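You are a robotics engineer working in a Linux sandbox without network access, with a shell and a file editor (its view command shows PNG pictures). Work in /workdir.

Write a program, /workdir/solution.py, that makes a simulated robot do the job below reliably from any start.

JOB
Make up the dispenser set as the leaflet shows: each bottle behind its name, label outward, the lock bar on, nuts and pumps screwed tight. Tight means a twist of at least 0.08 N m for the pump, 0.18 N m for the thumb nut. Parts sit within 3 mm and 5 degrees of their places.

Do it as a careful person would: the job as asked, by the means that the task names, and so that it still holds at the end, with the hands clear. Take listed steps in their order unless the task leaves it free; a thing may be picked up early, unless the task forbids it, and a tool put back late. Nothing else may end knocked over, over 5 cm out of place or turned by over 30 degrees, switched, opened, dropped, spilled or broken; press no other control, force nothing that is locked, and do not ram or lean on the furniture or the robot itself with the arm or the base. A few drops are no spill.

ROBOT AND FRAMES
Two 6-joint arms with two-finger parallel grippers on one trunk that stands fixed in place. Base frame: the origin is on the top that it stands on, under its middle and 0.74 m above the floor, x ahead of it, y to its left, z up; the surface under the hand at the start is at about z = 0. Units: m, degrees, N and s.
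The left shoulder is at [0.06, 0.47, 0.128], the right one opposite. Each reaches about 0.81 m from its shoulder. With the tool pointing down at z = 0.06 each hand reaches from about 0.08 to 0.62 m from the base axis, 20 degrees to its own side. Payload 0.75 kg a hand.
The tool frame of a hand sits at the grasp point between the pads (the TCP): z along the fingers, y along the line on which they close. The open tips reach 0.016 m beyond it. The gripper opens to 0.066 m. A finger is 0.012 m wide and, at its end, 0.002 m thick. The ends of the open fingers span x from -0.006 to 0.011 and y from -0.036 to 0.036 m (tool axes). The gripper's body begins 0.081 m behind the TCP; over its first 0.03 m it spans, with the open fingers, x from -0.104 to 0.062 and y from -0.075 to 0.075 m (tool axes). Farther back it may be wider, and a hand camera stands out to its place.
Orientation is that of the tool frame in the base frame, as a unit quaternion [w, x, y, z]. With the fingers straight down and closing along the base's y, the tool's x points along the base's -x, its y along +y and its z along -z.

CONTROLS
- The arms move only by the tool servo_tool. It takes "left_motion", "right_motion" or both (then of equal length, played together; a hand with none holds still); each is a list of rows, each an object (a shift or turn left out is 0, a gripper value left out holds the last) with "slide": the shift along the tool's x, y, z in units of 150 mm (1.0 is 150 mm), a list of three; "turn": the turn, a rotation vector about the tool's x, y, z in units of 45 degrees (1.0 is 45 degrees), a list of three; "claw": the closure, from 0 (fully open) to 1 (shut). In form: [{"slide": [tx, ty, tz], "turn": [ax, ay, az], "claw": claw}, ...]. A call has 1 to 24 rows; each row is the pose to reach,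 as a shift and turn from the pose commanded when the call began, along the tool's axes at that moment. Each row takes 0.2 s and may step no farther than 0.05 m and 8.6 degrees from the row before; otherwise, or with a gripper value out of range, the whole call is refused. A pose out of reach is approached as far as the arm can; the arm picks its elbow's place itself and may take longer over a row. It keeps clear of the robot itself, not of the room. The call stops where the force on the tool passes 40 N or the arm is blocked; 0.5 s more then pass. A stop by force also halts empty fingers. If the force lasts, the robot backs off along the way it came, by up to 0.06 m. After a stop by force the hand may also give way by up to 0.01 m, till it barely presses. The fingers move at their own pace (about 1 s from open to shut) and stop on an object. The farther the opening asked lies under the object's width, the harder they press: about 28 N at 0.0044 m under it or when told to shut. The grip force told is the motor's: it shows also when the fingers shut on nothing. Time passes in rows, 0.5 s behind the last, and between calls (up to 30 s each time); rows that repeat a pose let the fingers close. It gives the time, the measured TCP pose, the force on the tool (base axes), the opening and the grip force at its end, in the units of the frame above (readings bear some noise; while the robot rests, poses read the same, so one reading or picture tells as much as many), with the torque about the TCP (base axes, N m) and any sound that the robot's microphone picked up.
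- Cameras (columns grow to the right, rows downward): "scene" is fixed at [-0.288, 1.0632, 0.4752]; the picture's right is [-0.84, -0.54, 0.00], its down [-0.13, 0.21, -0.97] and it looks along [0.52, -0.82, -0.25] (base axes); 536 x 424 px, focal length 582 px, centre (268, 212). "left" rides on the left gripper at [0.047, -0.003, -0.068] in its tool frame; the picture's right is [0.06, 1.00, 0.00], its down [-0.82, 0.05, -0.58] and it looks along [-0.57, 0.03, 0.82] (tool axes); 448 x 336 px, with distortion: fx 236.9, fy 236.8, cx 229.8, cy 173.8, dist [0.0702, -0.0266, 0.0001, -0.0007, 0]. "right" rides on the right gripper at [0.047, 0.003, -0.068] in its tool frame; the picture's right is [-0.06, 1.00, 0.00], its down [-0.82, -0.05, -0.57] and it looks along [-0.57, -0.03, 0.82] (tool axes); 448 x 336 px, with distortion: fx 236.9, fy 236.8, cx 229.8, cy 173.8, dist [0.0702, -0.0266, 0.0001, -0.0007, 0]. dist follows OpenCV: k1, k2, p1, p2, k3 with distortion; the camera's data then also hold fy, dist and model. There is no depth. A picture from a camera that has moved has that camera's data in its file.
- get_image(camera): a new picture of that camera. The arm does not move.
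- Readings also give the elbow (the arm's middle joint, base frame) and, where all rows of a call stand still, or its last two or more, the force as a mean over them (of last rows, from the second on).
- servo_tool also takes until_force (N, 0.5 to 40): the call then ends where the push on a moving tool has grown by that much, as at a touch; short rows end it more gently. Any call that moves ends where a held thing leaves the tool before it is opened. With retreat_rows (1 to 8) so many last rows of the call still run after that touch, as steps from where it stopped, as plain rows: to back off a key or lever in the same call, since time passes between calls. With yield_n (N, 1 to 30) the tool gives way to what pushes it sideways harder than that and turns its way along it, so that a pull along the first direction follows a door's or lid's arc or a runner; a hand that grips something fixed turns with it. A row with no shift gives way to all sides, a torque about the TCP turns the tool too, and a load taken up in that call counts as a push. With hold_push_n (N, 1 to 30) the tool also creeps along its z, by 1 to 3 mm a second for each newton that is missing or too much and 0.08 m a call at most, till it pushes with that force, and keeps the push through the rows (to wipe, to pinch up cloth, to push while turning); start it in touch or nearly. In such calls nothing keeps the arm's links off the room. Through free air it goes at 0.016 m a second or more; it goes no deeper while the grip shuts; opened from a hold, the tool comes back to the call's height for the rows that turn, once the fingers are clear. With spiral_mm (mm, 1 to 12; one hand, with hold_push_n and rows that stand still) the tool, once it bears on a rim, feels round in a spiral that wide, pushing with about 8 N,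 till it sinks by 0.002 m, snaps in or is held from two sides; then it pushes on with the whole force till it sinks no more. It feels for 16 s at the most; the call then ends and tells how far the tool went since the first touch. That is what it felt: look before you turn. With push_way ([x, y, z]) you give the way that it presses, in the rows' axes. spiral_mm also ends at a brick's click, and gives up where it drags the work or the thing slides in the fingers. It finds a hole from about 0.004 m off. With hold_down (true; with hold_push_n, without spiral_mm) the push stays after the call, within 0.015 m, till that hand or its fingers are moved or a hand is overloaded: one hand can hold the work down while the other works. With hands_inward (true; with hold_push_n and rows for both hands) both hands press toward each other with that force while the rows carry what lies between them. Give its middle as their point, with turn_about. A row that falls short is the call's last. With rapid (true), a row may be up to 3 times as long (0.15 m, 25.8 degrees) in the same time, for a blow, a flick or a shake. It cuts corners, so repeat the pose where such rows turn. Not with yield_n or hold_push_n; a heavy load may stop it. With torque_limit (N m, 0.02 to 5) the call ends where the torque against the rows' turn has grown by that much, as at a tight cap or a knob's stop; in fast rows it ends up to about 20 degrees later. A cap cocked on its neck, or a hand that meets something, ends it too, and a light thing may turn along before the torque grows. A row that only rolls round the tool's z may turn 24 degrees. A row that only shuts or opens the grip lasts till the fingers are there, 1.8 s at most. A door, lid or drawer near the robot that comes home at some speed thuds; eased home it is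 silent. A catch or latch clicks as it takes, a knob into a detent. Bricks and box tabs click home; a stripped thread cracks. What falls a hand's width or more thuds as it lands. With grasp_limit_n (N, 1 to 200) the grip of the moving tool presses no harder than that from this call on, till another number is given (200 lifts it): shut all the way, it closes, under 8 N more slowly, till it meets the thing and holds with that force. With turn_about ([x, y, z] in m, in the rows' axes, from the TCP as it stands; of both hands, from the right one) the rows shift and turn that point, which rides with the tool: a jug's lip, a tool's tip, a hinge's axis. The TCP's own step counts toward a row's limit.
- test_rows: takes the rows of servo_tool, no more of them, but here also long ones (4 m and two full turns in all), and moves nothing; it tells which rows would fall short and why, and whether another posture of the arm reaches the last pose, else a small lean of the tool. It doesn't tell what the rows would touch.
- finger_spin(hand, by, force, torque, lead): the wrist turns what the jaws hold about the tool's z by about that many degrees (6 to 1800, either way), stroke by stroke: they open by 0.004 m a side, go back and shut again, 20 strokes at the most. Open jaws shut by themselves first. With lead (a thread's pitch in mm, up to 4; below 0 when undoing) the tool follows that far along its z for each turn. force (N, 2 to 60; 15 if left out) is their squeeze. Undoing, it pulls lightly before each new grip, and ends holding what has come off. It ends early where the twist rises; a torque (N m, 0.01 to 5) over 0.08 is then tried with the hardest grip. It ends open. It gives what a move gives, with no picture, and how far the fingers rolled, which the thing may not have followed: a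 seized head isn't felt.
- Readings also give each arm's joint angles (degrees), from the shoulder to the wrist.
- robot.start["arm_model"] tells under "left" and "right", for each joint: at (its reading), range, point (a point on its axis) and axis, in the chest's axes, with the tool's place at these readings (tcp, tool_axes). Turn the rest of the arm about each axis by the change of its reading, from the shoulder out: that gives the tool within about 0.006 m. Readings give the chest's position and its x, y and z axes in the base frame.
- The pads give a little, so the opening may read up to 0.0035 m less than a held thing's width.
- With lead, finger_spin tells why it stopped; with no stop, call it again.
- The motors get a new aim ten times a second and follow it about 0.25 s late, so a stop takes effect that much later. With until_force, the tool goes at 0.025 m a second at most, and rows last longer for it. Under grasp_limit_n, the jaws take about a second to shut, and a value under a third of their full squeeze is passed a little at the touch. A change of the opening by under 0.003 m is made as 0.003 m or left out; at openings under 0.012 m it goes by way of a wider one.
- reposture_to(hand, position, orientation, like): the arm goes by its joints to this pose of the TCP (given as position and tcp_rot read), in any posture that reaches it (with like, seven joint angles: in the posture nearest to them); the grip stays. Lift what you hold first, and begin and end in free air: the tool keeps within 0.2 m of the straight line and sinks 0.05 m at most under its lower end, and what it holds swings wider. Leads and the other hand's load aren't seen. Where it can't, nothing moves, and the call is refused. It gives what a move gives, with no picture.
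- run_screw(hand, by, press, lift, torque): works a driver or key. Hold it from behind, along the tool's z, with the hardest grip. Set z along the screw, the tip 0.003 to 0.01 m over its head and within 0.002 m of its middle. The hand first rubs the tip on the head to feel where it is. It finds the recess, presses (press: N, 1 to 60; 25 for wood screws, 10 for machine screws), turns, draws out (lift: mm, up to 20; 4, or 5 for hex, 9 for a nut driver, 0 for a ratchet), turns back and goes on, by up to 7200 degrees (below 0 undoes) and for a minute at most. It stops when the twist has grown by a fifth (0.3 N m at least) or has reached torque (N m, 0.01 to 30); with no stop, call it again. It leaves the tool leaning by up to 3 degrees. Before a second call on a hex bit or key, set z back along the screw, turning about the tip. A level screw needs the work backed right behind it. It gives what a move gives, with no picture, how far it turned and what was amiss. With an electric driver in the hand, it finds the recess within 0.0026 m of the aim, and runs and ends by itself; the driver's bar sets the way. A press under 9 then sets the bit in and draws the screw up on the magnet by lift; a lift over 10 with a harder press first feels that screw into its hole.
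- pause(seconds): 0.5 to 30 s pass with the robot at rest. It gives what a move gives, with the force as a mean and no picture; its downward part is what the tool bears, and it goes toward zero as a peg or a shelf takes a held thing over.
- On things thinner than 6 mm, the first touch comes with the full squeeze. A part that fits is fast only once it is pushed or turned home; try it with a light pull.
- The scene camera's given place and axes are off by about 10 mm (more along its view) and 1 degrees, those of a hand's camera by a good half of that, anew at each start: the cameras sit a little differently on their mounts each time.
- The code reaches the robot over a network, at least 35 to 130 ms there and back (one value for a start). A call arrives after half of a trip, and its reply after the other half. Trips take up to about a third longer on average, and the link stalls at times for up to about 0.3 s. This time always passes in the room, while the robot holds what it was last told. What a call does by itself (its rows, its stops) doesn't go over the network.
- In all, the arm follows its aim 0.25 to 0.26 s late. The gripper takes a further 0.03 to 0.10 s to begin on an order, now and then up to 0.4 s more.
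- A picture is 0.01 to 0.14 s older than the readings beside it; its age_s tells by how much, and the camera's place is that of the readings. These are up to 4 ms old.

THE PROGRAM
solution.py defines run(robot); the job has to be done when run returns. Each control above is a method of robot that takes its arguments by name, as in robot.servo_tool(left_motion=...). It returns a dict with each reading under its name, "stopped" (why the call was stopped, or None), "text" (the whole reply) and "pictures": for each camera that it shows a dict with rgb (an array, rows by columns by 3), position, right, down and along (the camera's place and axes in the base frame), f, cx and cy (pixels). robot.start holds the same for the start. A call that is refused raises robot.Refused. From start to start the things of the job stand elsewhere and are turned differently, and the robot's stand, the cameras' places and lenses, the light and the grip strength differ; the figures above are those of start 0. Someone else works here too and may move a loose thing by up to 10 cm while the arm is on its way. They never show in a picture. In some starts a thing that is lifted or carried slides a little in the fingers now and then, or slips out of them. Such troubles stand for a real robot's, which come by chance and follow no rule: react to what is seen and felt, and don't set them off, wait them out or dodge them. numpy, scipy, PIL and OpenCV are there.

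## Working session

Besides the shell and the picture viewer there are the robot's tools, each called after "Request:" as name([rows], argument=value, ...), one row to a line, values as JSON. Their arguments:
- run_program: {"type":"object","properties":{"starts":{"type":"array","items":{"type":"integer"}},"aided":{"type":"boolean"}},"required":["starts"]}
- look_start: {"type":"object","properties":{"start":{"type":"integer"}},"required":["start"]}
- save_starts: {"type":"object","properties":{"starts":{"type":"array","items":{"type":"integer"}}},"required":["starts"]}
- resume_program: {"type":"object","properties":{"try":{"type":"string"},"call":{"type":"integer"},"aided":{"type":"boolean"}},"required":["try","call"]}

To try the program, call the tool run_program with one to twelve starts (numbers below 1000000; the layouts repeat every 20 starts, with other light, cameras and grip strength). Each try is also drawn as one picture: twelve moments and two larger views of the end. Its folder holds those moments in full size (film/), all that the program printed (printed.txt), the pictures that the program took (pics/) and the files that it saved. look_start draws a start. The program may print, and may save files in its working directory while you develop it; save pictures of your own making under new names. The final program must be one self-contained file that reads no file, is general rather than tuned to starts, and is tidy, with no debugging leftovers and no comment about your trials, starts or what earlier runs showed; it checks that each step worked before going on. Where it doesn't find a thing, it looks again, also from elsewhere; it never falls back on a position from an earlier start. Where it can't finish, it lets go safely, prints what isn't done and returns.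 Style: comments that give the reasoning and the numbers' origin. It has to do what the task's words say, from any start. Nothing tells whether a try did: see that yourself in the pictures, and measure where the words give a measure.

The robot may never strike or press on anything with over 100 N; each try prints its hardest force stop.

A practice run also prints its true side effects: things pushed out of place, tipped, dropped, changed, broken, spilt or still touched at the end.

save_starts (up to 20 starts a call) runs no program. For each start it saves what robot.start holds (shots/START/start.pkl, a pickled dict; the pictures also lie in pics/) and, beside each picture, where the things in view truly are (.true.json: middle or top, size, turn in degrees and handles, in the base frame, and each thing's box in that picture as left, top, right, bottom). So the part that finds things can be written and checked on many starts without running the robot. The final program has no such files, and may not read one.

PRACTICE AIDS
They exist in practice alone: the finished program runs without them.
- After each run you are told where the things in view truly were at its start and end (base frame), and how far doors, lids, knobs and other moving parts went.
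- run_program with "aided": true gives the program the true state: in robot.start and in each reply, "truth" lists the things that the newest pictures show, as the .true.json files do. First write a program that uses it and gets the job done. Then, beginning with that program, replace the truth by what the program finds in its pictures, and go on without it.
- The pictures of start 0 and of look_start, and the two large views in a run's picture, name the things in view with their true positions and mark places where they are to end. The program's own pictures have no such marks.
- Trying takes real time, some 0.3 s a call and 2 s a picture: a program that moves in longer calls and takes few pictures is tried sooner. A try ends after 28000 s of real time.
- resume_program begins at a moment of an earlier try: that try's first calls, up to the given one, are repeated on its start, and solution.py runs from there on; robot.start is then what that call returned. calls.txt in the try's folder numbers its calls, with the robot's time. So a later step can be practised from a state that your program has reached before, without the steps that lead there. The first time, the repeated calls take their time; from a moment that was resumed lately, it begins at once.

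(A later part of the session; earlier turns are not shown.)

```bash
cd /workdir; cat dev/s40_belief.py dev/s60_scene.py dev/s70_moves.py
```

```text
# ---------------------------------------------------------------- what is where
# The arms' readings are off by several degrees, so one Kalman filter holds a tree
# of frames (joint zeros, hands, cameras, parts), each with six unknown errors.
# Every fit in a picture ties a part to a camera and corrects them all.

class Belief:
    def __init__(self):
        self.frames, self.cov = [], np.zeros((0, 0))

    def add(self, frame):
        """Make room for a frame's errors, and return their place in the state."""
        self.frames.append(frame)
        self.cov = np.pad(self.cov, (0, 6))
        return slice(len(self.cov) - 6, len(self.cov))

    def chain(self, frame):
        """A frame's pose in the room, and how it moves (in its axes) with the errors."""
        if frame is None:
            return np.eye(4), np.zeros((6, len(self.cov)))
        T, H = self.chain(frame.parent)
        at, own = frame.local()
        H = adjoint(inverse(at)) @ H
        H[:, frame.span] += own
        return T @ at, H

    def between(self, camera, frame):
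        """The frame as the camera should see it: pose, covariance and Jacobian."""
        (A, Ha), (B, Hb) = self.chain(camera), self.chain(frame)
        at = inverse(A) @ B
        H = Hb - adjoint(inverse(at)) @ Ha
        return at, H @ self.cov @ H.T + spread_of(0.02, 0.01), H

    def learn(self, camera, frame, fit):
        _, spread, H = self.between(camera, frame)
        prior = np.linalg.inv(spread)
        gain = self.cov @ H.T @ prior
        for _ in range(3):      # errors of several degrees are not quite linear
            change = gain @ six(inverse(self.between(camera, frame)[0]) @ fit.at)
            for other in self.frames:
                other.correct(change[other.span])
        # However many edges agree, the shapes are true to only 0.3 mm and 0.15 degrees.
        floor = np.linalg.inv(spread_of(0.3, 0.15))
        info = fit.info - fit.info @ np.linalg.solve(fit.info + floor, fit.info)
        self.cov -= gain @ (spread - np.linalg.inv(prior + info)) @ gain.T
        self.cov = (self.cov + self.cov.T) / 2


class Frame:
    """A pose within a parent frame (None: the room), known but for a small error."""

    def __init__(self, belief, parent=None, at=np.eye(4), spread=0):
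        self.belief, self.span = belief, belief.add(self)
        self.put(parent, at, spread)

    def put(self, parent, at, spread):
        self.parent, self.at = parent, at
        self.belief.cov[self.span] = self.belief.cov[:, self.span] = 0
        self.loosen(spread)

    def attach(self, parent, spread):
        """Let it ride with another parent from where it is now."""
        self.put(parent, self.seen_from(parent), spread)

    def loosen(self, spread):
        self.belief.cov[self.span, self.span] += spread

    def fade(self, kept, spread):
        """Keep only this share of what is known about a passing error."""
        self.at = unsix(kept * six(self.at))
        self.belief.cov[self.span] *= kept
        self.belief.cov[:, self.span] *= kept
        self.loosen((1 - kept ** 2) * spread)

    def local(self):
        return self.at, np.eye(6)

    def correct(self, change):
        self.at = self.at @ unsix(change)

    @property
    def pose(self):
        return self.belief.chain(self)[0]

    def seen_from(self, other):
        return inverse(self.belief.chain(other)[0]) @ self.pose


class Thing(Frame):
    def __init__(self, belief, name, kind, colour):
        super().__init__(belief)
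        self.name, self.kind, self.colour = name, kind, colour
        self.known = False

    @property
    def middle(self):
        return carry(self.pose, self.kind.middle)

    def turn(self, angle):
        """Take another side for its front; the thing itself stays as it is."""
        half = upright(0, 0, 0, angle)
        self.at = self.at @ half
        back = adjoint(inverse(half))
        self.belief.cov[self.span] = back @ self.belief.cov[self.span]
        self.belief.cov[:, self.span] = self.belief.cov[:, self.span] @ back.T


# ---------------------------------------------------------------- looking

# The fingers leave the upper half of a hand's picture free. This ray (tool axes)
# goes through the middle of that half.
EYE = mm(47, 0, -68)
SIGHT = np.array([-np.sin(17 * DEG), 0, np.cos(17 * DEG)])
DRAWS = np.random.default_rng(0).standard_normal((1500, 6))
DRAWS[0] = 0


class Rest:
    """A way in which a part can lie: its pose with its middle over the origin, the turn
    after which it looks the same, and how sure its height (mm) and tilt (degrees) are."""

    def __init__(self, at, period, height=2.5, tilt=0.5):
        self.at, self.period = at, period
        back = adjoint(inverse(pose(turn=six(at)[3:])))
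        self.spread = back @ spread_of((20, 20, height), (tilt, tilt, 20)) @ back.T


def standing(kind, z, height=2.5):
    return Rest(pose((0, 0, z)), kind.period, height)


class Scene:
    """The arms and the parts, and the means to find the parts in pictures."""

    def __init__(self, robot):
        self.belief = belief = Belief()
        self.left, self.right = self.arms = [Arm(robot, side, belief) for side in ("left", "right")]
        self.stand = Thing(belief, "stand", STAND, None)
        self.bottles = [Thing(belief, name + " bottle", BOTTLE, colour) for name, colour in
                        (("shampoo", "green"), ("conditioner", "white"), ("body wash", "orange"))]
        self.bar = Thing(belief, "lock bar", BAR, "red wood")
        self.nuts = [Thing(belief, "thumb nut", NUT, "brass") for _ in range(2)]
        self.pumps = [Thing(belief, "pump", PUMP, "black") for _ in range(3)]
        self.rack = Thing(belief, "pump rack", RACK, "pine")
        self.things = [self.stand, *self.bottles, self.bar, *self.nuts, *self.pumps, self.rack]
        note("scene", scene=self)  #DEV

    def find_camera(self, view):
        """Find how the camera sits on the hand from the outline of the fingers."""
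        arm, masked = view.arm, view.free
        view.free, view.maps = view.whole, {}
        expected, spread, _ = self.belief.between(arm.camera, arm.fingers)
        shape, steps = fingers(arm.opening), np.arange(-16, 17, 2) * MM
        starts = view.search(shape, [(expected, list(itertools.product(steps, repeat=3)))], best=4)
        fit = max((view.fit(shape, at, spread, 10, expected) for at in starts), key=lambda f: f.match)
        view.free, view.maps = masked, {}
        note("fit", view=view, name="fingers", shape=shape, fit=fit, ok=fit.match > 0.6)  #DEV
        if fit.match > 0.6:
            self.belief.learn(arm.camera, arm.fingers, fit)
        return fit.match > 0.6

    def screens(self, thing):
        """The other parts, as what may hide this one (in its frame)."""
        back = inverse(thing.pose)
        return [Group([other.kind.shape], back @ other.pose, shows=False)
                for other in self.things if other.known and other is not thing]

    def judge(self, view, thing, starts, reach, colour=None):
        """Fit the thing from each of these poses. Returns the best fit, rated from 0 to 1
        by its edges, how far it lies from what was expected, and its colour if asked."""
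        expected, spread, _ = self.belief.between(view.arm.camera, thing)
        screens = Group(self.screens(thing) + [Mark(np.empty((0, 9)))])
        loose = any(thing is arm.held for arm in self.arms) or tilt_of(thing.pose) > 30 * DEG
        shape = Group([thing.kind.whole if loose else thing.kind.shape, screens])
        fits = [view.fit(shape, at, spread, reach, expected) for at in starts]
        for fit in fits:
            off = six(inverse(expected) @ fit.at)
            fit.surprise = off @ np.linalg.solve(spread, off)
            fit.rating = fit.match * fit.count / (fit.count + 4) / (1 + (fit.surprise / 50) ** 2)
            if colour:
                heart = thing.kind.heart
                heart = heart[~screens.hides(inverse(fit.at)[:3, 3], heart)]
                fit.share, count = view.share(colour, carry(fit.at, heart))
                # A label covers up to half of a bottle.
                fit.rating *= min(1, fit.share / 0.55) if count > 2 else 0.8
            fit.shape = shape  #DEV
        return max(fits, key=lambda fit: fit.rating)

    def refit(self, view, thing):
        """The best fit of the thing among the poses that it is likely to have."""
        expected, spread, _ = self.belief.between(view.arm.camera, thing)
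        skin = thing.kind.shape.skin
        skin = skin[view.in_view(carry(expected, skin))[1]]
        starts = [expected]
        if len(skin) >= 10:
            # The factor is taken from the last row up, so that a turn brings its shift along.
            root = np.linalg.cholesky(spread[::-1, ::-1])[::-1, ::-1]
            skin = skin[::len(skin) // 8]
            blur = np.array([view.project(carry(expected @ unsix(root @ d), skin)) for d in DRAWS[:20]]).std(0).max()
            if blur > 2.5:      # px; the fit alone might then settle on the wrong edges
                shifts = 1.4 * DRAWS[:int(min(25 * blur ** 2, 1500)), :3] @ (expected[:3, :3] @ root[:3, :3]).T
                turned = [expected @ unsix(1.2 * root[:, 3:] @ d[3:]) for d in DRAWS[:3 if thing.kind is NUT else 16]]
                starts += view.search(thing.kind.shape, [(at, shifts) for at in turned], best=4)
        return self.judge(view, thing, starts, 10)

    def track(self, view, thing, least=0.5, fit=None):
        """Look for the thing where it should be, and learn from what is seen."""
        fit = fit or self.refit(view, thing)
        note("fit", view=view, name=thing.name, shape=fit.shape, fit=fit, ok=fit.rating > least, thing=thing)  #DEV
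        if fit.rating > least:
            self.belief.learn(view.arm.camera, thing, fit)
        return fit.rating > least

    def candidates(self, view, thing, rest, near, radius):
        """Poses in the room, within radius of near, at which the picture may show the thing."""
        kind, back = thing.kind, inverse(view.pose)
        middle = carry(rest.at, kind.middle)
        # Steps of 4 px in place, and as much at the thing's ends in turn.
        step = np.clip(4 * length(carry(back, np.r_[near[:2], middle[2]])) / view.f[0], 3 * MM, 6 * MM)
        steps = np.arange(-radius, radius, step)
        places = np.array([(near[0] + x, near[1] + y, 0) for x in steps for y in steps])
        pixels, keep = view.in_view(carry(back, places + middle))
        if thing.colour:
            mask = cv2.blur((view.coloured(thing.colour) & view.free).astype(np.float32), (17, 17)) > 0.2
            i = np.rint(pixels[keep]).astype(int)
            keep[keep] = mask[i[:, 1], i[:, 0]]
        elif len(places):   # a large part may have its middle behind a finger
            keep[:] = True
        places = places[keep]
        reach = np.linalg.norm(carry(rest.at, kind.shape.skin)[:, :2], axis=1).max()
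        yaws = np.linspace(0, rest.period, int(rest.period * reach / (2 * step)) + 1, endpoint=False)
        # The outline changes with the view, so it is worked out anew for each cell.
        cells = np.floor((places - np.r_[near[:2], 0]) / max(0.06, 2 * reach) + 0.5)
        trials = []
        for cell in np.unique(cells, axis=0):
            here = places[(cells == cell).all(1)]
            trials += [(back @ upright(*here.mean(0), yaw) @ rest.at, (here - here.mean(0)) @ back[:3, :3].T)
                       for yaw in yaws]
        return [view.pose @ at for at in view.search(kind.shape, trials, best=14)]

    def find(self, view, thing, rests, near, radius, least=0.55):
        """Look for the thing anywhere within radius of near, resting in one of these ways."""
        thing.known, best = False, (least, None, None, None)
        taken = [other.middle for other in self.things if other.known and other.kind is thing.kind]
        for rest in rests:
            for at in self.candidates(view, thing, rest, near, radius):
                thing.put(None, at, rest.spread)
                fit = self.judge(view, thing, [inverse(view.pose) @ at], 12, thing.colour)
                middle = carry(view.pose @ fit.at, thing.kind.middle)
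                if fit.rating > best[0] and all(length(middle - other) > 0.024 for other in taken):
                    best = fit.rating, fit, at, rest
        _, fit, at, rest = best
        if fit:
            thing.put(None, at, rest.spread)
            self.belief.learn(view.arm.camera, thing, fit)
            thing.known = True
        note("fit", view=view, name="find " + thing.name, shape=fit and fit.shape, fit=fit, ok=bool(fit), thing=thing)  #DEV
        return thing.known

    def clearance(self, T, opening, but=()):
        """How near a hand at T comes to the known parts, but for these."""
        back = inverse(T)
        return min([hand_clearance(carry(back @ thing.pose, thing.kind.skin), opening)
                    for thing in self.things if thing.known and thing not in but], default=1.0)


def vantage(point, heading, distance, lean=0.0):
    """The hand's pose from which its camera sees this point from so far off."""
    T = hand_pose((0, 0, 0), heading, lean)
    return shifted(T, point - carry(T, EYE + distance * SIGHT))


# ---------------------------------------------------------------- getting about

HEADINGS = np.arange(0, 360, 15) * DEG


class Worker(Scene):
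    """Moves that keep clear of the parts, and looks from where they can be seen."""

    def other(self, arm):
        return self.right if arm is self.left else self.left

    def ceiling(self, arm):
        """The height at which the hand, with what it holds, passes 0.02 m over everything."""
        tops = [carry(t.pose, t.kind.skin)[:, 2].max() for t in self.things if t.known and t is not arm.held]
        hang = carry(arm.held.at, arm.held.kind.skin)[:, 2].max() if arm.held else 0
        return max(tops + [RACK_TOP + 0.04]) + max(hang, 16 * MM) + 0.02

    def travel(self, arm, T, opening=None):
        """Go up, across and down to T; the other arm first gets out of the way."""
        other = self.other(arm)
        if other.sign * other.pose[1, 3] < 0.28:
            self.park(other)
        self.cross(arm, T, opening)

    def cross(self, arm, T, opening=None):
        height = self.ceiling(arm)
        tip = arm.held.at[:3, 3] if arm.held else (0, 0, 0)
        ends = [arm.eased(raised(end, height), tip) for end in (arm.pose, T) if end[2, 3] < height - 0.004]
        arm.go(*ends, T, opening=opening)

    def park(self, arm):
        self.cross(arm, hand_pose((0.33, arm.sign * 0.32, max(0.24, self.ceiling(arm))), 0))

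    def vantages(self, arm, point, heading, distance, lean=0.0):
        """Poses in reach and high enough from which to see a point, the best first."""
        height = self.ceiling(arm)
        for extra in (0, 12 * DEG, 24 * DEG):
            for turn in (0, 20, -20, 45, -45, 70, -70):
                T = raised(vantage(point, heading + turn * DEG, distance, lean + extra), height)
                if arm.solve(T) is not None:
                    yield T

    def look_at(self, arm, point, heading, distance, lean=0.0):
        """A picture of a point from about this heading, or None if it is out of sight."""
        for T in self.vantages(arm, point, heading, distance, lean):
            self.travel(arm, T)
            return arm.view()
        return None

    def outward(self, arm, point):
        """The heading from the arm's shoulder to a point."""
        return heading_of(point - arm.joints.shoulder)
```

```bash
cd /workdir; cat dev/s80_stand.py dev/s84_hands.py
```

```text
# ---------------------------------------------------------------- the stand

ON_TOP = Rest(np.eye(4), np.pi, height=0.7, tilt=0.15)
MAST_RADIUS = 0.05      # the foot of the camera mast, at the base's origin


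class StandWork(Worker):
    def __init__(self, robot):
        super().__init__(robot)
        self.trays = np.empty((0, 3))   # points at which tray has been seen

    def calibrate(self, arm):
        """Find the camera on the hand; dark things behind the fingers can spoil a try."""
        view = arm.view(arm.robot.start["pictures"][arm.side])
        for heading in (-40, 0, -80, 40):
            if self.find_camera(view):
                return
            self.travel(arm, hand_pose((0.2, arm.sign * 0.12, 0.24), arm.sign * heading * DEG))
            view = arm.view()
        raise Trouble(f"the {arm.side} camera does not show its fingers")

    def find_stand(self, view, near):
        """Search the picture for the stand within 0.13 m of a place."""
        before, known = self.stand.pose, self.stand.known
        if not self.find(view, self.stand, [ON_TOP], near, 0.13):
            self.stand.put(None, before, ON_TOP.spread)
            self.stand.known = known
            return False
        # Its shape is the same end for end; a shift by hand does not turn it right round.
        if abs(wrap(yaw_of(self.stand.pose) - yaw_of(before))) > 90 * DEG:
            self.stand.turn(np.pi)
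        return True

    def survey_stand(self, arm, near, agreeing=2):
        """Look at the stand from several sides, till enough pictures in a row agree."""
        run = 0
        for turn, distance, lean in ((0, 0.36, 15), (-55, 0.3, 5), (45, 0.3, 15), (0, 0.27, 0),
                                     (-30, 0.42, 20), (25, 0.42, 20), (-70, 0.33, 10), (70, 0.33, 10)):
            point = self.stand.middle if run else np.r_[near[:2], DECK]
            heading = self.outward(arm, point) + arm.sign * turn * DEG
            view = self.look_at(arm, point, heading, distance, lean * DEG)
            if view is None:
                continue
            if self.stand.known and self.track(view, self.stand):
                run += 1
                self.note_trays(view)
                if run >= agreeing:
                    return
            else:
                run = int(self.find_stand(view, point))
        raise Trouble("the stand was not found")

    def note_trays(self, view):
        blue = cv2.erode((view.coloured("blue") & view.free).astype(np.uint8), np.ones((5, 5), np.uint8))
        rays = view.ray(4 * np.argwhere(blue[::4, ::4])[:, ::-1]) @ view.arm.camera.pose[:3, :3].T
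        eye, rays = view.arm.camera.pose[:3, 3], rays[rays[:, 2] < -0.5]
        points = eye + rays * (0.01 - eye[2]) / rays[:, 2:]
        self.trays = np.vstack([self.trays, points[(np.abs(points[:, 1]) < 0.2) & (points[:, 0] < 0.45)]])

    def spare_reach(self, at):
        """By how much the arms can do the job with upright hands on a stand at this pose.
        The left one brings the nuts to the posts, the right one the pumps to the pockets."""
        return -max(arm.overreach(hand_pose(carry(at, (s * x, 0, 0.165)), 0))
                    for arm, x in ((self.left, POST), (self.right, PITCH)) for s in (-1, 1))

    def berth(self):
        """The best pose for the stand: in both arms' reach, clear of mast and trays."""
        def gap(at, points):
            local = np.abs(carry(inverse(at), points)[:, :2]) - mm(137, 40)
            return np.min(local.max(1), initial=1.0)

        def merit(at):
            # A tray may be brushed, and a few blue specks are not a tray.
            rooms = gap(at, np.zeros((1, 3))) - MAST_RADIUS - 0.005, gap(at, self.trays) + 0.005
            return min(self.spare_reach(at), max(min(rooms), 0.004)) + 0.1 * min(*rooms, 0.03)

        return max((upright(x, y, 0, yaw * DEG) for x in np.arange(0.2, 0.25, 0.005)
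                    for y in np.arange(-0.01, 0.06, 0.005) for yaw in range(-10, 21, 5)), key=merit)

    def bring_stand(self):
        """The arms' reaches overlap only in a strip before the mast, so the stand is
        drawn there by its posts: it is too heavy to lift."""
        goal = self.berth()
        note("berth", goal=goal, spare=self.spare_reach(goal))  #DEV
        for _ in range(7):
            at = self.stand.pose
            if self.spare_reach(at) > 0.003:
                return
            # The nearer post leads and the other trails; that one is then swung into line.
            ends = sorted((-POST, POST), key=lambda x: length(carry(at, (x, 0, 0)) - carry(goal, (-POST, 0, 0))))
            ways = [carry(goal, (to, 0, 0)) - carry(at, (x, 0, 0)) for x, to in zip(ends, (-POST, POST))]
            k = int(length(ways[0]) < 0.03 and length(ways[1]) > length(ways[0]))
            try:
                self.drag(ends[k], carry(goal, ((-POST, POST)[k], 0, 0)))
            except Trouble as trouble:
                note("trouble", text=str(trouble))  #DEV
                self.let_go()
                self.survey_stand(self.left, self.stand.middle)
        raise Trouble("the stand could not be brought within reach")

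    def drag(self, end, to):
        """Take the post at this end low down, and draw it to a place."""
        stand = self.stand

        def grip(point, heading, height=0.066):     # the stud then ends 0.019 m under the palm
            return hand_pose((*point[:2], height), heading) @ pose(-PADS)

        post = carry(stand.pose, (end, 0, 0))
        arm = min(self.arms, key=lambda arm: max(arm.overreach(grip(p, 0)) for p in (post, to)))
        inward = heading_of(stand.middle - post)
        headings = [h for h in sorted(HEADINGS, key=lambda h: abs(wrap(h - inward)))
                    if all(arm.solve(grip(p, h + d * DEG)) is not None for p in (post, to) for d in (-15, 15))]
        if not headings:
            raise Trouble("the stand is out of reach")
        heading = headings[0]
        self.travel(arm, arm.eased(grip(post, heading, self.ceiling(arm))), GAPE)
        if not self.track(arm.view(), stand):
            raise Trouble("the stand is no longer where it was seen")
        post = carry(stand.pose, (end, 0, 0))
        arm.go(arm.eased(grip(post, heading, 0.15)), grip(post, heading, 0.075), pace=0.02)
        arm.settle(grip(post, heading), 2.5 * MM)
        arm.set_fingers(0)
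        if not 7 * MM < arm.opening < 14 * MM:
            raise Trouble("the fingers missed the post")
        try:
            # The arm gives some 0.03 m under the drag, so it is sent on by what is missing.
            aim = to
            for _ in range(4):
                arm.go(arm.eased(grip(aim, heading)), pace=0.012)
                missing = (to - carry(arm.pose, PADS)) * (1, 1, 0)
                if length(missing) < 4 * MM or length(aim + missing - to) > 0.06:
                    break
                aim = aim + 0.9 * missing
        finally:
            self.let_go()
            # The other end has followed the post about as a trailer would.
            now, far = carry(arm.pose, PADS) * (1, 1, 0), carry(stand.pose, (-end, 0, 0))
            for s in np.linspace(0, 1, 20):
                hitch = post + s * (now - post)
                far = hitch + 2 * POST * unit(far - hitch)
            stand.put(None, upright(*(now + far) / 2, heading_of((now - far) * end)),
                      spread_of((8, 20, 0.7), (0.15, 0.15, 7)))
            note("dragged", at=stand.pose)  #DEV
        self.survey_stand(arm, stand.middle, 1)

    def let_go(self):
        for arm in self.arms:
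            if arm.opening < GAPE - 5 * MM:
                arm.relax()
                arm.set_fingers(GAPE)


# ---------------------------------------------------------------- taking and carrying

def grip_at(x, z, heading, lean=0.0):
    """A hand's pose, in a part's frame, with the point between its pads at x, 0, z."""
    return hand_pose((x, 0, z), heading, lean) @ pose(-PADS)


class Handling(StandWork):
    def sweep(self, arm, place):
        """Pictures of the surroundings of a place, from one side after another."""
        for turn, distance, lean in ((55, 0.3, 5), (95, 0.3, 5), (0, 0.27, 0), (-45, 0.3, 10),
                                     (-90, 0.3, 20), (20, 0.4, 15)):
            heading = self.outward(arm, place) + arm.sign * turn * DEG
            view = self.look_at(arm, np.r_[place[:2], 0.05], heading, distance, lean * DEG)
            if view is not None:
                yield view

    def sight(self, view, thing, place, radius):
        """See the thing where it was, or else search the picture for it."""
        return thing.known and self.track(view, thing) or self.find(view, thing, RESTS[thing.kind], place, radius)

    def choose_grip(self, arm, thing, grips, goal, opening):
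        """The first of these grips that is in reach and clear both where the thing is and at its goal."""
        for grip in grips:
            ends = [arm.eased(at @ grip, grip_tip) for at in (thing.pose, goal) for grip_tip in [inverse(grip)[:3, 3]]]
            # The roll keeps 6 degrees in hand for the corrections to come.
            if all(arm.solve(T @ pose(turn=(0, 0, d * DEG))) is not None for T in ends for d in (-6, 0, 6)) \
                    and self.clearance(ends[0], opening, but=[thing]) > 2 * MM:
                return grip
        raise Trouble(f"there is no way to take the {thing.name}")

    def pick(self, arm, thing, grip, width, opening=GAPE, within=2 * MM):
        """Take the thing with the hand at grip in its frame, looking twice on the way down."""
        self.travel(arm, arm.eased(raised(thing.pose @ grip, self.ceiling(arm))), opening)
        for height in (0.03, 0):
            if not self.track(arm.view(), thing):
                raise Trouble(f"the {thing.name} is no longer where it was seen")
            arm.go(shifted(thing.pose @ grip, height * UP), pace=0.02)
        arm.settle(thing.pose @ grip, within)
        arm.set_fingers(0)
        note("gripped", opening=arm.opening, squeeze=arm.squeeze)  #DEV
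        if not width - 4.5 * MM < arm.opening < width + 2 * MM:
            raise Trouble(f"the fingers missed the {thing.name}")
        # The fingers centre the thing between them.
        at = thing.seen_from(arm.hand)
        at[1, 3] = inverse(grip)[1, 3]
        thing.put(arm.hand, at, 0)
        arm.held, arm.grasp = thing, arm.opening
        self.allow_slide(arm, (1.5, 0.5, 1.5), (1.5, 1.5, 2))

    def allow_slide(self, arm, shift, turn):
        """The held thing may have moved by so much (mm, degrees; tool axes) between the pads."""
        back = adjoint(inverse(arm.held.at) @ pose(PADS + mm(0, 0, 14)))
        arm.held.loosen(back @ spread_of(shift, turn) @ back.T)

    def check_hold(self, arm):
        """A picture, from which is learnt how the thing sits in the hand by now."""
        thing, view = arm.held, arm.view()
        if arm.opening < arm.grasp - 4 * MM:
            raise Trouble(f"the {thing.name} has slipped out of the fingers")
        self.allow_slide(arm, (0.2, 0.1, 0.3), 0.2)
        fit, steady = self.refit(view, thing), self.belief.cov.copy()
        self.allow_slide(arm, (3, 0.3, 4), (0.7, 6, 1.5))
        slid = self.refit(view, thing)
        note("hold", steady=fit.rating, slid=slid.rating)  #DEV
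        if slid.rating > fit.rating + 0.04:
            fit = slid
        else:
            self.belief.cov = steady
        self.track(view, thing, 0.35, fit)
        return view

    def hand_for(self, arm, goal, height=0.0):
        """The hand's pose that puts what it holds so high over a pose on the stand."""
        T = self.stand.pose @ shifted(goal, height * UP) @ inverse(arm.held.at)
        return arm.eased(T, arm.held.at[:3, 3])

    def watch(self, arm):
        """Put the other hand where its camera sees the stand and the work from the side."""
        other = self.other(arm)
        across = wrap(yaw_of(self.stand.pose), np.pi) - other.sign * 90 * DEG
        for T in self.vantages(other, carry(self.stand.pose, (0, 0, 0.1)), across, 0.3, 35 * DEG):
            return self.cross(other, T)

    def measure(self, arm):
        """Look with both hands, and tell how far the held thing's feet are from their
        places (stand axes)."""
        thing = arm.held
        arm.hand.loosen(spread_of(0.7, 0.2))    # in touch, the arm bends more than it reads
        seen = self.track(self.check_hold(arm), self.stand)
        view = self.other(arm).view()
        for hull in finger_hulls(arm.opening):
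            view.cover(carry(arm.hand.seen_from(view.arm.camera), hull))
        if not (self.track(view, self.stand) or seen):
            raise Trouble("the stand is no longer where it was seen")
        self.track(view, thing)
        return self.astray(thing)

    def astray(self, thing):
        off = carry(thing.seen_from(self.stand), thing.kind.feet) - carry(thing.goal, thing.kind.feet)
        note("measure", off=(off * 1000).round(1), turn=(six(thing.seen_from(self.stand) @ inverse(thing.goal))[3:] / DEG).round(1))  #DEV
        return off

    def bring(self, arm, height):
        """Lift what has just been taken, and carry it to this height over its place."""
        arm.go(shifted(arm.pose, 0.03 * UP))
        self.check_hold(arm)
        self.travel(arm, self.hand_for(arm, arm.held.goal, height))
        self.watch(arm)
        self.measure(arm)

    def enter(self, arm, hover, rim, bevel, radii, twist=0.0):
        """Get the held thing past a rim that lies so far over its place. It will not slide
        on the flat, but off a bevel it does when stirred. So it is set down, and lifted
        again with a better aim unless it has landed within the bevel's width."""
        thing = arm.held
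        # On touching, the soft arm splays outward by about 1 mm.
        splay = unit((self.stand.pose @ thing.goal)[:2, 3] - arm.joints.shoulder[:2])
        allowance = -1 * MM * splay @ self.stand.pose[:2, :3]
        for attempt in range(10):
            aim = shifted(thing.goal, allowance * (1, 1, 0))
            arm.go(self.hand_for(arm, aim, hover + 4 * MM), pace=0.008)
            self.measure(arm)
            arm.settle(self.hand_for(arm, aim, hover), 1 * MM, carry(thing.at, thing.kind.feet), 5)
            arm.go(self.hand_for(arm, aim, rim - 5 * MM), pace=0.002)
            off = landing = self.measure(arm)
            if off[:, 2].max() > rim - 3 * MM and np.abs(off[:, :2]).max() < bevel:
                arm.stir(radii, 6 * MM, twist)
                off = self.measure(arm)
            if off[:, 2].max() < rim - 3 * MM and np.abs(off[:, :2]).max() < 4 * MM:
                return
            allowance = np.clip(allowance - 0.6 * landing.mean(0), -4 * MM, 4 * MM)
        raise Trouble(f"the {thing.name} does not go in")

    def seat(self, arm):
        """Lower what has entered to its place; stirring frees it where it binds."""
        arm.go(self.hand_for(arm, arm.held.goal, -2 * MM), pace=0.004)
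        for _ in range(4):
            if self.measure(arm)[:, 2].max() < 2.5 * MM:
                return
            arm.stir((3 * MM, 2 * MM), 4 * MM)
        raise Trouble(f"the {arm.held.name} does not go right down")

    def release(self, arm, opening):
        """Let go of what stands on the stand by now, go straight up, and look at it."""
        thing = arm.held
        arm.relax()
        arm.set_fingers(opening)
        thing.attach(self.stand, spread_of((1, 1, 3), 1))
        arm.held = None
        arm.go(arm.eased(raised(arm.pose, self.ceiling(arm))), pace=0.02)
        arm.hand.loosen(WANDER)
        seen = False
        for view in (self.other(arm).view(), arm.view()):
            seen |= self.track(view, self.stand) and self.track(view, thing)
        if not seen or (np.abs(self.astray(thing)) > mm(4, 4, 3)).any():
            raise Trouble(f"the {thing.name} does not sit in its place")
```

```bash
cd /workdir; cat dev/s86_bottles.py dev/s88_bar.py dev/s90_nuts.py dev/t2.py dev/e8.py dev/devlog.py build.py
```

```text
# ---------------------------------------------------------------- names and bottles

NAME_PLATE = np.array(list(itertools.product(range(-24, 25, 3), (-40,), (14, 17, 20, 23, 26)))) * MM
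LABEL = np.array([[(x, -24, z) for x in range(-13, 14, 2)] for z in range(42, 76)]) * MM
RESTS = {BOTTLE: [standing(BOTTLE, TRAY_FLOOR - 2 * MM)], BAR: [standing(BAR, 20 * MM)],
         NUT: [standing(NUT, TRAY_FLOOR - MM)], PUMP: [standing(PUMP, RACK_TOP)], RACK: [standing(RACK, 0, 1)]}


class BottleWork(Handling):
    def read_names(self):
        """Find the side that bears the names. Each name's plate has its bottle's colour."""
        stand = self.stand
        for lean, arm in itertools.product((25, 35, 15), self.arms):
            view = self.look_at(arm, stand.middle, -arm.sign * 90 * DEG, 0.25, lean * DEG)
            if view is None or not self.track(view, stand):
                continue
            if arm.camera.seen_from(stand)[1, 3] > 0:
                stand.turn(np.pi)
            # The top's glow tints this face, so the plates are compared with the wood
            # beside them: green is about 0.15 less red, orange 0.25 more.
            at = stand.seen_from(arm.camera)
            *plates, wood = [view.redness(carry(at, NAME_PLATE + (x, 0, 0))) for x in (-PITCH, 0, PITCH, 0.11)]
            note("names", plates=np.array(plates) - wood)  #DEV
            green, orange = np.argmin(plates), np.argmax(plates)
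            if plates[green] < wood - 0.06 and plates[orange] > wood + 0.08:
                for bottle, k in zip(self.bottles, (green, 3 - green - orange, orange)):
                    bottle.goal = pose(((k - 1) * PITCH, 0, POCKET_FLOOR))
                return
        raise Trouble("the names on the stand were not found")

    def lettering(self, view, bottle):
        """For each face in sight, by its turn from the front: how much darker the line
        of the name (0.058 m up) is than the blank lines over and under it."""
        at, screens, found = bottle.seen_from(view.arm.camera), Group(self.screens(bottle)), {}
        eye = inverse(at)[:3, 3]
        for turn in np.arange(4) * np.pi / 2:
            face = upright(0, 0, 0, turn)
            points = carry(face, LABEL)
            pixels, shown = view.in_view(carry(at, points))
            shown &= ~screens.hides(eye, points.reshape(-1, 3)).reshape(shown.shape)
            columns = shown.all(0)
            if unit(eye - points.mean((0, 1))) @ face[:3, 1] > -0.12 or columns.mean() < 0.5:
                continue
            lines = cv2.remap(view.tones[..., 0].copy(), pixels.astype(np.float32), None, cv2.INTER_LINEAR)
            lines = np.convolve(lines[:, columns].mean(1), np.ones(3) / 3, "valid")
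            found[turn] = max(1 - lines[k] / min(lines[:k].max(), lines[k:].max()) for k in range(10, 22))
        note("lettering", name=bottle.name, faces={round(t / DEG): round(float(v), 3) for t, v in found.items()})  #DEV
        return found

    def find_label(self, view, bottle):
        """Take the face on which the picture shows the label for the bottle's front."""
        faces = self.lettering(view, bottle)
        if max(faces.values(), default=0) < 0.12:
            return False
        bottle.turn(max(faces, key=faces.get))
        return True

    def locate_bottle(self, bottle):
        place = bottle.middle if bottle.known else np.array([0.36, 0.33, 0])
        for view in self.sweep(self.left, place):
            for other in self.bottles:
                if other is not bottle and not other.known:
                    self.sight(view, other, place, 0.2)
            if self.sight(view, bottle, place, 0.2) and self.find_label(view, bottle):
                return
        raise Trouble(f"the {bottle.name} was not found")

    def set_bottle(self, bottle):
        arm, goal = self.left, bottle.goal
        self.locate_bottle(bottle)
        # The tips go 0.018 m under the shoulder, no more, so as to fit between two bottles.
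        # Looking across the stand, the camera sees it on both sides of the bottle.
        grips = [grip_at(0, BOTTLE_SHOULDER - 2 * MM, h * DEG) for h in (90, -90, 0, 180)]
        self.pick(arm, bottle, self.choose_grip(arm, bottle, grips, self.stand.pose @ goal, GAPE), 48 * MM)
        self.bring(arm, 0.06)
        self.enter(arm, 28 * MM, DECK - POCKET_FLOOR, 2.2 * MM, (6 * MM, 3 * MM))
        self.seat(arm)
        self.release(arm, 55 * MM)


# ---------------------------------------------------------------- the lock bar

class BarWork(BottleWork):
    def survey_rack(self, wanted):
        """Find the wanted part on the right tray, and what stands in the way there."""
        place, things = np.array([0.36, -0.24, 0]), [self.rack, self.bar, *self.pumps]
        things = [thing for thing in things if thing.parent is None]
        for count, view in enumerate(self.sweep(self.right, place)):
            for thing in things:
                if not thing.known:
                    self.find(view, thing, RESTS[thing.kind], place, 0.2, 0.5)
            if all(thing.known for thing in things) or wanted.known and count >= 3:
                return
        raise Trouble(f"the {wanted.name} was not found")

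    def set_bar(self):
        arm, bar = self.right, self.bar
        self.survey_rack(bar)
        if abs(wrap(yaw_of(bar.pose) - yaw_of(self.stand.pose))) > 90 * DEG:
            bar.turn(np.pi)
        bar.goal = pose((0, 0, BAR_SEAT))
        # The tips end flush with its underside, where they will come between two bottles.
        grips = [grip_at(x * MM, 16 * MM, h * DEG) for x in (33, -33, 99, -99) for h in (0, 180)]
        note("clear", c=np.array([self.clearance(bar.pose @ g, 56 * MM, [bar]) for g in grips]))  #DEV
        grips.sort(key=lambda g: (-min(self.clearance(bar.pose @ g, 56 * MM, [bar]), 8 * MM), (bar.pose @ g)[0, 0] > 0))
        self.pick(arm, bar, self.choose_grip(arm, bar, grips, self.stand.pose @ bar.goal, 56 * MM), 44 * MM, 56 * MM)
        self.bring(arm, 0.05)
        # The necks stand 0.027 m over its seat and guide it to the studs.
        self.enter(arm, 34 * MM, STUD_TIP - BAR_SEAT, 4 * MM, (3 * MM, 2 * MM), 1 * DEG)
        self.seat(arm)
        self.release(arm, 56 * MM)


# ---------------------------------------------------------------- nuts and pumps

class ScrewWork(BarWork):
    def locate_nut(self, nut):
        place = nut.middle if nut.known else np.array([0.36, 0.28, 0])
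        for view in self.sweep(self.left, place):
            for other in self.nuts:
                if other is not nut and not other.known:
                    self.sight(view, other, place, 0.2)
            if self.sight(view, nut, place, 0.2):
                return
        raise Trouble("a thumb nut was not found")

    def take_nut(self, nut, end):
        arm = self.left
        self.locate_nut(nut)
        nut.turn(self.outward(arm, nut.middle) - yaw_of(nut.pose))
        nut.goal = upright(end, 0, BAR_SEAT + BAR_THICKNESS, -90 * DEG + wrap(yaw_of(self.stand.pose), np.pi) - yaw_of(self.stand.pose))
        self.pick(arm, nut, hand_pose(mm(0, 0, 25.5), 0), 26 * MM, 44 * MM, 1.2 * MM)
        self.bring(arm, 0.03)
def run(robot):
    job = BarWork(robot)
    for arm in job.arms: job.calibrate(arm)
    job.survey_stand(job.left, np.array([0.37, 0.03, 0]), 3)
    job.survey_stand(job.right, job.stand.middle, 3)
    job.bring_stand()
    job.read_names()
    for b in job.bottles:
        job.set_bottle(b)
    job.set_bar()
    job.right.view()
def resume(job):
    arm=job.left; nut=arm.held
    job.bar.put(job.stand,job.bar.goal,spread_of((.4,.4,.2),(.1,.05,.15)))
    for b in job.bottles: b.put(job.stand,b.goal,spread_of((.5,.5,.2),(.3,.3,1)))
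    def look():
        arm.hand.loosen(spread_of(0.7,0.2)); v=job.check_hold(arm); job.track(v,job.stand); job.track(v,job.bar)
        T={t['name']:t for t in _Dev.replies[-1][2]['truth'][::-1] if t['centre'][2]>.05}
        n=T.get('thumb nut'); rel=nut.seen_from(job.stand)
        mid=upright(.2222,-.0026,0,-169.2*DEG)
        tr=_f(carry(inverse(mid),n['centre'])-nut.goal[:3,3]-(0,0,.0095),1000)+' t%d'%n['tilt'] if n else ''
        return _f(job.astray(nut),1000)+_f(six(rel@inverse(nut.goal))[3:5]/DEG)+' MID '+_f(carry(rel,(0,0,.0095))-nut.goal[:3,3]-(0,0,.0095),1000)+' TRUE '+tr
    for off in ((0,0),(0,-1),(0,-2),(0,-3),(0,-4),(0,-1.5),(0,-2.5),(0,0)):
        g=shifted(nut.goal,mm(*off,0)); P=nut.at[:3,3]
        arm.go(job.hand_for(arm,g,0.032),pace=0.008)
        a=look()
        arm.go(job.hand_for(arm,g,0.022),pace=0.004)
        ok=arm.settle(job.hand_for(arm,g,0.012),P,0.7*MM,0.009,4*MM)
        a0=look()
        arm.go(job.hand_for(arm,g,0.005),pace=0.002); a1=look()
        say('PECK',off,ok,a,'\n  hover',a0,'\n  down',a1,_f(six(DOWN@nut.at)/[MM,MM,MM,DEG,DEG,DEG]))


# ================================================================ DEV ONLY
import pickle, time, os
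class _Dev:
    views=[]; log=[]; scene=None; calls=0; replies=[]; truth={}; lines=[]
def _f(v,k=1): return '['+' '.join('%.1f'%(x*k) for x in np.ravel(v))+']'
def _p(T): return '%s yaw %.1f tilt %.1f'%(_f(T[:3,3],1000),yaw_of(T)/DEG,min(tilt_of(T),np.pi-tilt_of(T))/DEG)
def say(*a): _Dev.lines.append('%3d '%_Dev.calls+' '.join(str(x) for x in a))
def _flush(view):
    if getattr(view,'drawn',None) is None: return
    s=2; im=cv2.resize(((view.rgb[:,:,::-1]/255.)**.7*255).astype(np.uint8),None,fx=s,fy=s,interpolation=cv2.INTER_CUBIC)
    for i,(px,col,text) in enumerate(view.drawn):
        for p in px: cv2.circle(im,tuple(np.rint(((p+.5)*s-.5)*16).astype(int)),18,col,-1,cv2.LINE_AA,4)
        cv2.putText(im,text,(4,im.shape[0]-8-24*i),0,.7,col,2)
    cv2.putText(im,str(view.call)+' '+view.arm.side,(4,24),0,.8,(0,255,255),2)
    cv2.imwrite('v%03d.jpg'%view.call,im,[1,88])
def note(what,**k):
    if what=='scene': _Dev.scene=k['scene']
    elif what=='view':
        for v in _Dev.views: _flush(v)
        v=k['view']; v.drawn=[]; v.call=_Dev.calls or (0 if v.arm.side=='left' else 999); _Dev.views=[v]
    elif what=='fit':
        v,f=k['view'],k['fit']
        if f is None: say('  ',k['name'],'NOT FOUND'); v.drawn.append(([],(0,0,255),k['name']+' none')); return
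        free=v.free
        if k['name']=='fingers': v.free=v.whole
        px=v.visible_edges(k['shape'],f.at)[1]; v.free=free
        text='%s r%.2f m%.2f n%d c%.2f s%.0f'%(k['name'],getattr(f,'rating',f.match),f.match,f.count,getattr(f,'share',0),getattr(f,'surprise',0))
        v.drawn.append((px,((0,255,0),(255,255,0),(255,0,255))[len(v.drawn)%3] if k['ok'] else (0,0,255),text))
        t=k.get('thing'); extra=''
        if t is not None:
            extra=_p(v.pose@f.at) if t.parent is None or t.parent not in (v.arm.hand,) else 'in hand '+_f(six(DOWN@v.arm.camera.at@f.at)/[MM,MM,MM,DEG,DEG,DEG])
        say('  ',v.arm.side[0],'OK ' if k['ok'] else 'BAD',text,extra)
        _Dev.log.append(dict(call=v.call,name=k['name'],side=v.arm.side,at=f.at,info=f.info,ok=k['ok'],angles=v.arm.joints.angles.copy(),opening=v.arm.opening,mount=v.arm.camera.at.copy(),match=f.match,
            held=v.arm.held.name if v.arm.held else None,zeros=v.arm.joints.zeros.copy(),world=None if t is None else t.pose,inhand=t is not None and t.parent is v.arm.hand,placed=t is not None and t.parent is _Dev.scene.stand))
    elif what=='go':
        d=k['at'][:3,3]-k['T'][:3,3]; r=_Dev.replies[-1][2]
        say(k['side'][0],'go',_f(k['T'][:3,3],1000),'hd %.0f lean %.0f'%(heading_of(-k['T'][:3,0])/DEG,180-tilt_of(k['T'])/DEG),'off',_f(d,1000),_f(six(k['at']@inverse(k['T']))[3:]/DEG),'F',_f(r[k['side']+'_wrist_force']),'lag',_f((k['arm'].aim-k['arm'].joints.angles)/DEG),'mv',_f((k['arm'].joints.angles-k['before'])/DEG),k['stopped'] or '')
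    else: say(what,{a:(_p(b) if getattr(b,'shape',0)==(4,4) else np.round(b,4).tolist() if isinstance(b,(np.ndarray,float)) else b) for a,b in k.items()})
class _Recorder:
    def __init__(s,robot): s._r=robot; s.start=robot.start; s.Refused=robot.Refused; _Dev.replies.append(('start',{},s._strip(robot.start)))
    def _strip(s,r):
        r=dict(r); r['pictures']={c:{a:b for a,b in p.items() if a!='rgb'} for c,p in (r.get('pictures') or {}).items()}; return r
    def __getattr__(s,name):
        def call(**k):
            _Dev.calls+=1
            try: r=getattr(s._r,name)(**k)
            except s.Refused as e:
                _Dev.replies.append((name,k,str(e))); say('REFUSED',name,str(e)[:300]); raise
            _Dev.replies.append((name,k,s._strip(r)))
            if name not in('get_image',) and (name!='servo_tool' or len(k)>1 or r['stopped']):
                t=r['text']; own=[l for l in t.split('\n') if not l.startswith(('left_','right_','chest','time_s','left joints','right joints'))]
                say('CALL',name,{a:b for a,b in k.items() if 'motion' not in a},'t',r.get('time_s'),' | '.join(own)[:600])
            return r
        return call
_run=run
def run(robot):
    t0=time.time()
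    try: _run(_Recorder(robot))
    except BaseException:
        import traceback; say(traceback.format_exc()); raise
    finally:
        for v in _Dev.views: _flush(v)
        if _Dev.scene:
            for a in _Dev.scene.arms: say(a.side,'zeros',_f(a.joints.zeros/DEG),'mount',_f((a.camera.at-a.told_mount)[:3,3],1000),'sag',_f(a.sag/DEG))
            for t in _Dev.scene.things:
                if t.known: say(t.name,_p(t.pose))
        say('real',round(time.time()-t0),'cpu',round(time.process_time()))
        open('dev.txt','w').write('\n'.join(_Dev.lines)+'\n'); pickle.dump(dict(replies=_Dev.replies,log=_Dev.log),open('log.pkl','wb'))
"""python3 build.py [final] [extra.py] [RUN CALL]: joins dev/sNN_*.py into solution.py.
With RUN and CALL the job's state at that call is embedded; extra.py then defines resume(job)."""
import glob,sys,re,os,io,pickle,base64,zlib
src=''.join(open(f).read() for f in sorted(glob.glob('/workdir/dev/s[0-9][0-9]_*.py')))
if 'final' in sys.argv:
    src=''.join(l for l in src.splitlines(True) if not l.rstrip().endswith('#DEV'))
else:
    src+=''.join(open(a).read() for a in sys.argv[1:] if a.endswith('.py'))
    rest=[a for a in sys.argv[1:] if not a.endswith('.py')]
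    if rest:
        import replay
        d,n=os.path.abspath('runs/'+rest[0]),int(rest[1]); cache=f'{d}/state{n}.bin'
        if not os.path.exists(cache): open(cache,'wb').write(replay.state_at(d,n))
        src+='''
_STATE=%r
def run(robot):
    import io,base64,zlib
    class U(pickle.Unpickler):
        def persistent_load(s,n): return robot if n=='robot' else None if n=='none' else globals().get(n) or globals()['Job']
    job=U(io.BytesIO(zlib.decompress(base64.b64decode(_STATE)))).load(); _Dev.scene=job; _Dev.calls=%d
    job.__class__=[c for c in globals().values() if isinstance(c,type) and issubclass(c,Scene)][-1]
    for a in job.arms: a.take(robot.start)
    resume(job)
'''%(base64.b64encode(zlib.compress(open(cache,'rb').read())).decode(),n)
    src+=open('/workdir/dev/devlog.py').read()
compile(src,'solution.py','exec'); open('/workdir/solution.py','w').write(src); print(len(src.splitlines()),'lines')
```

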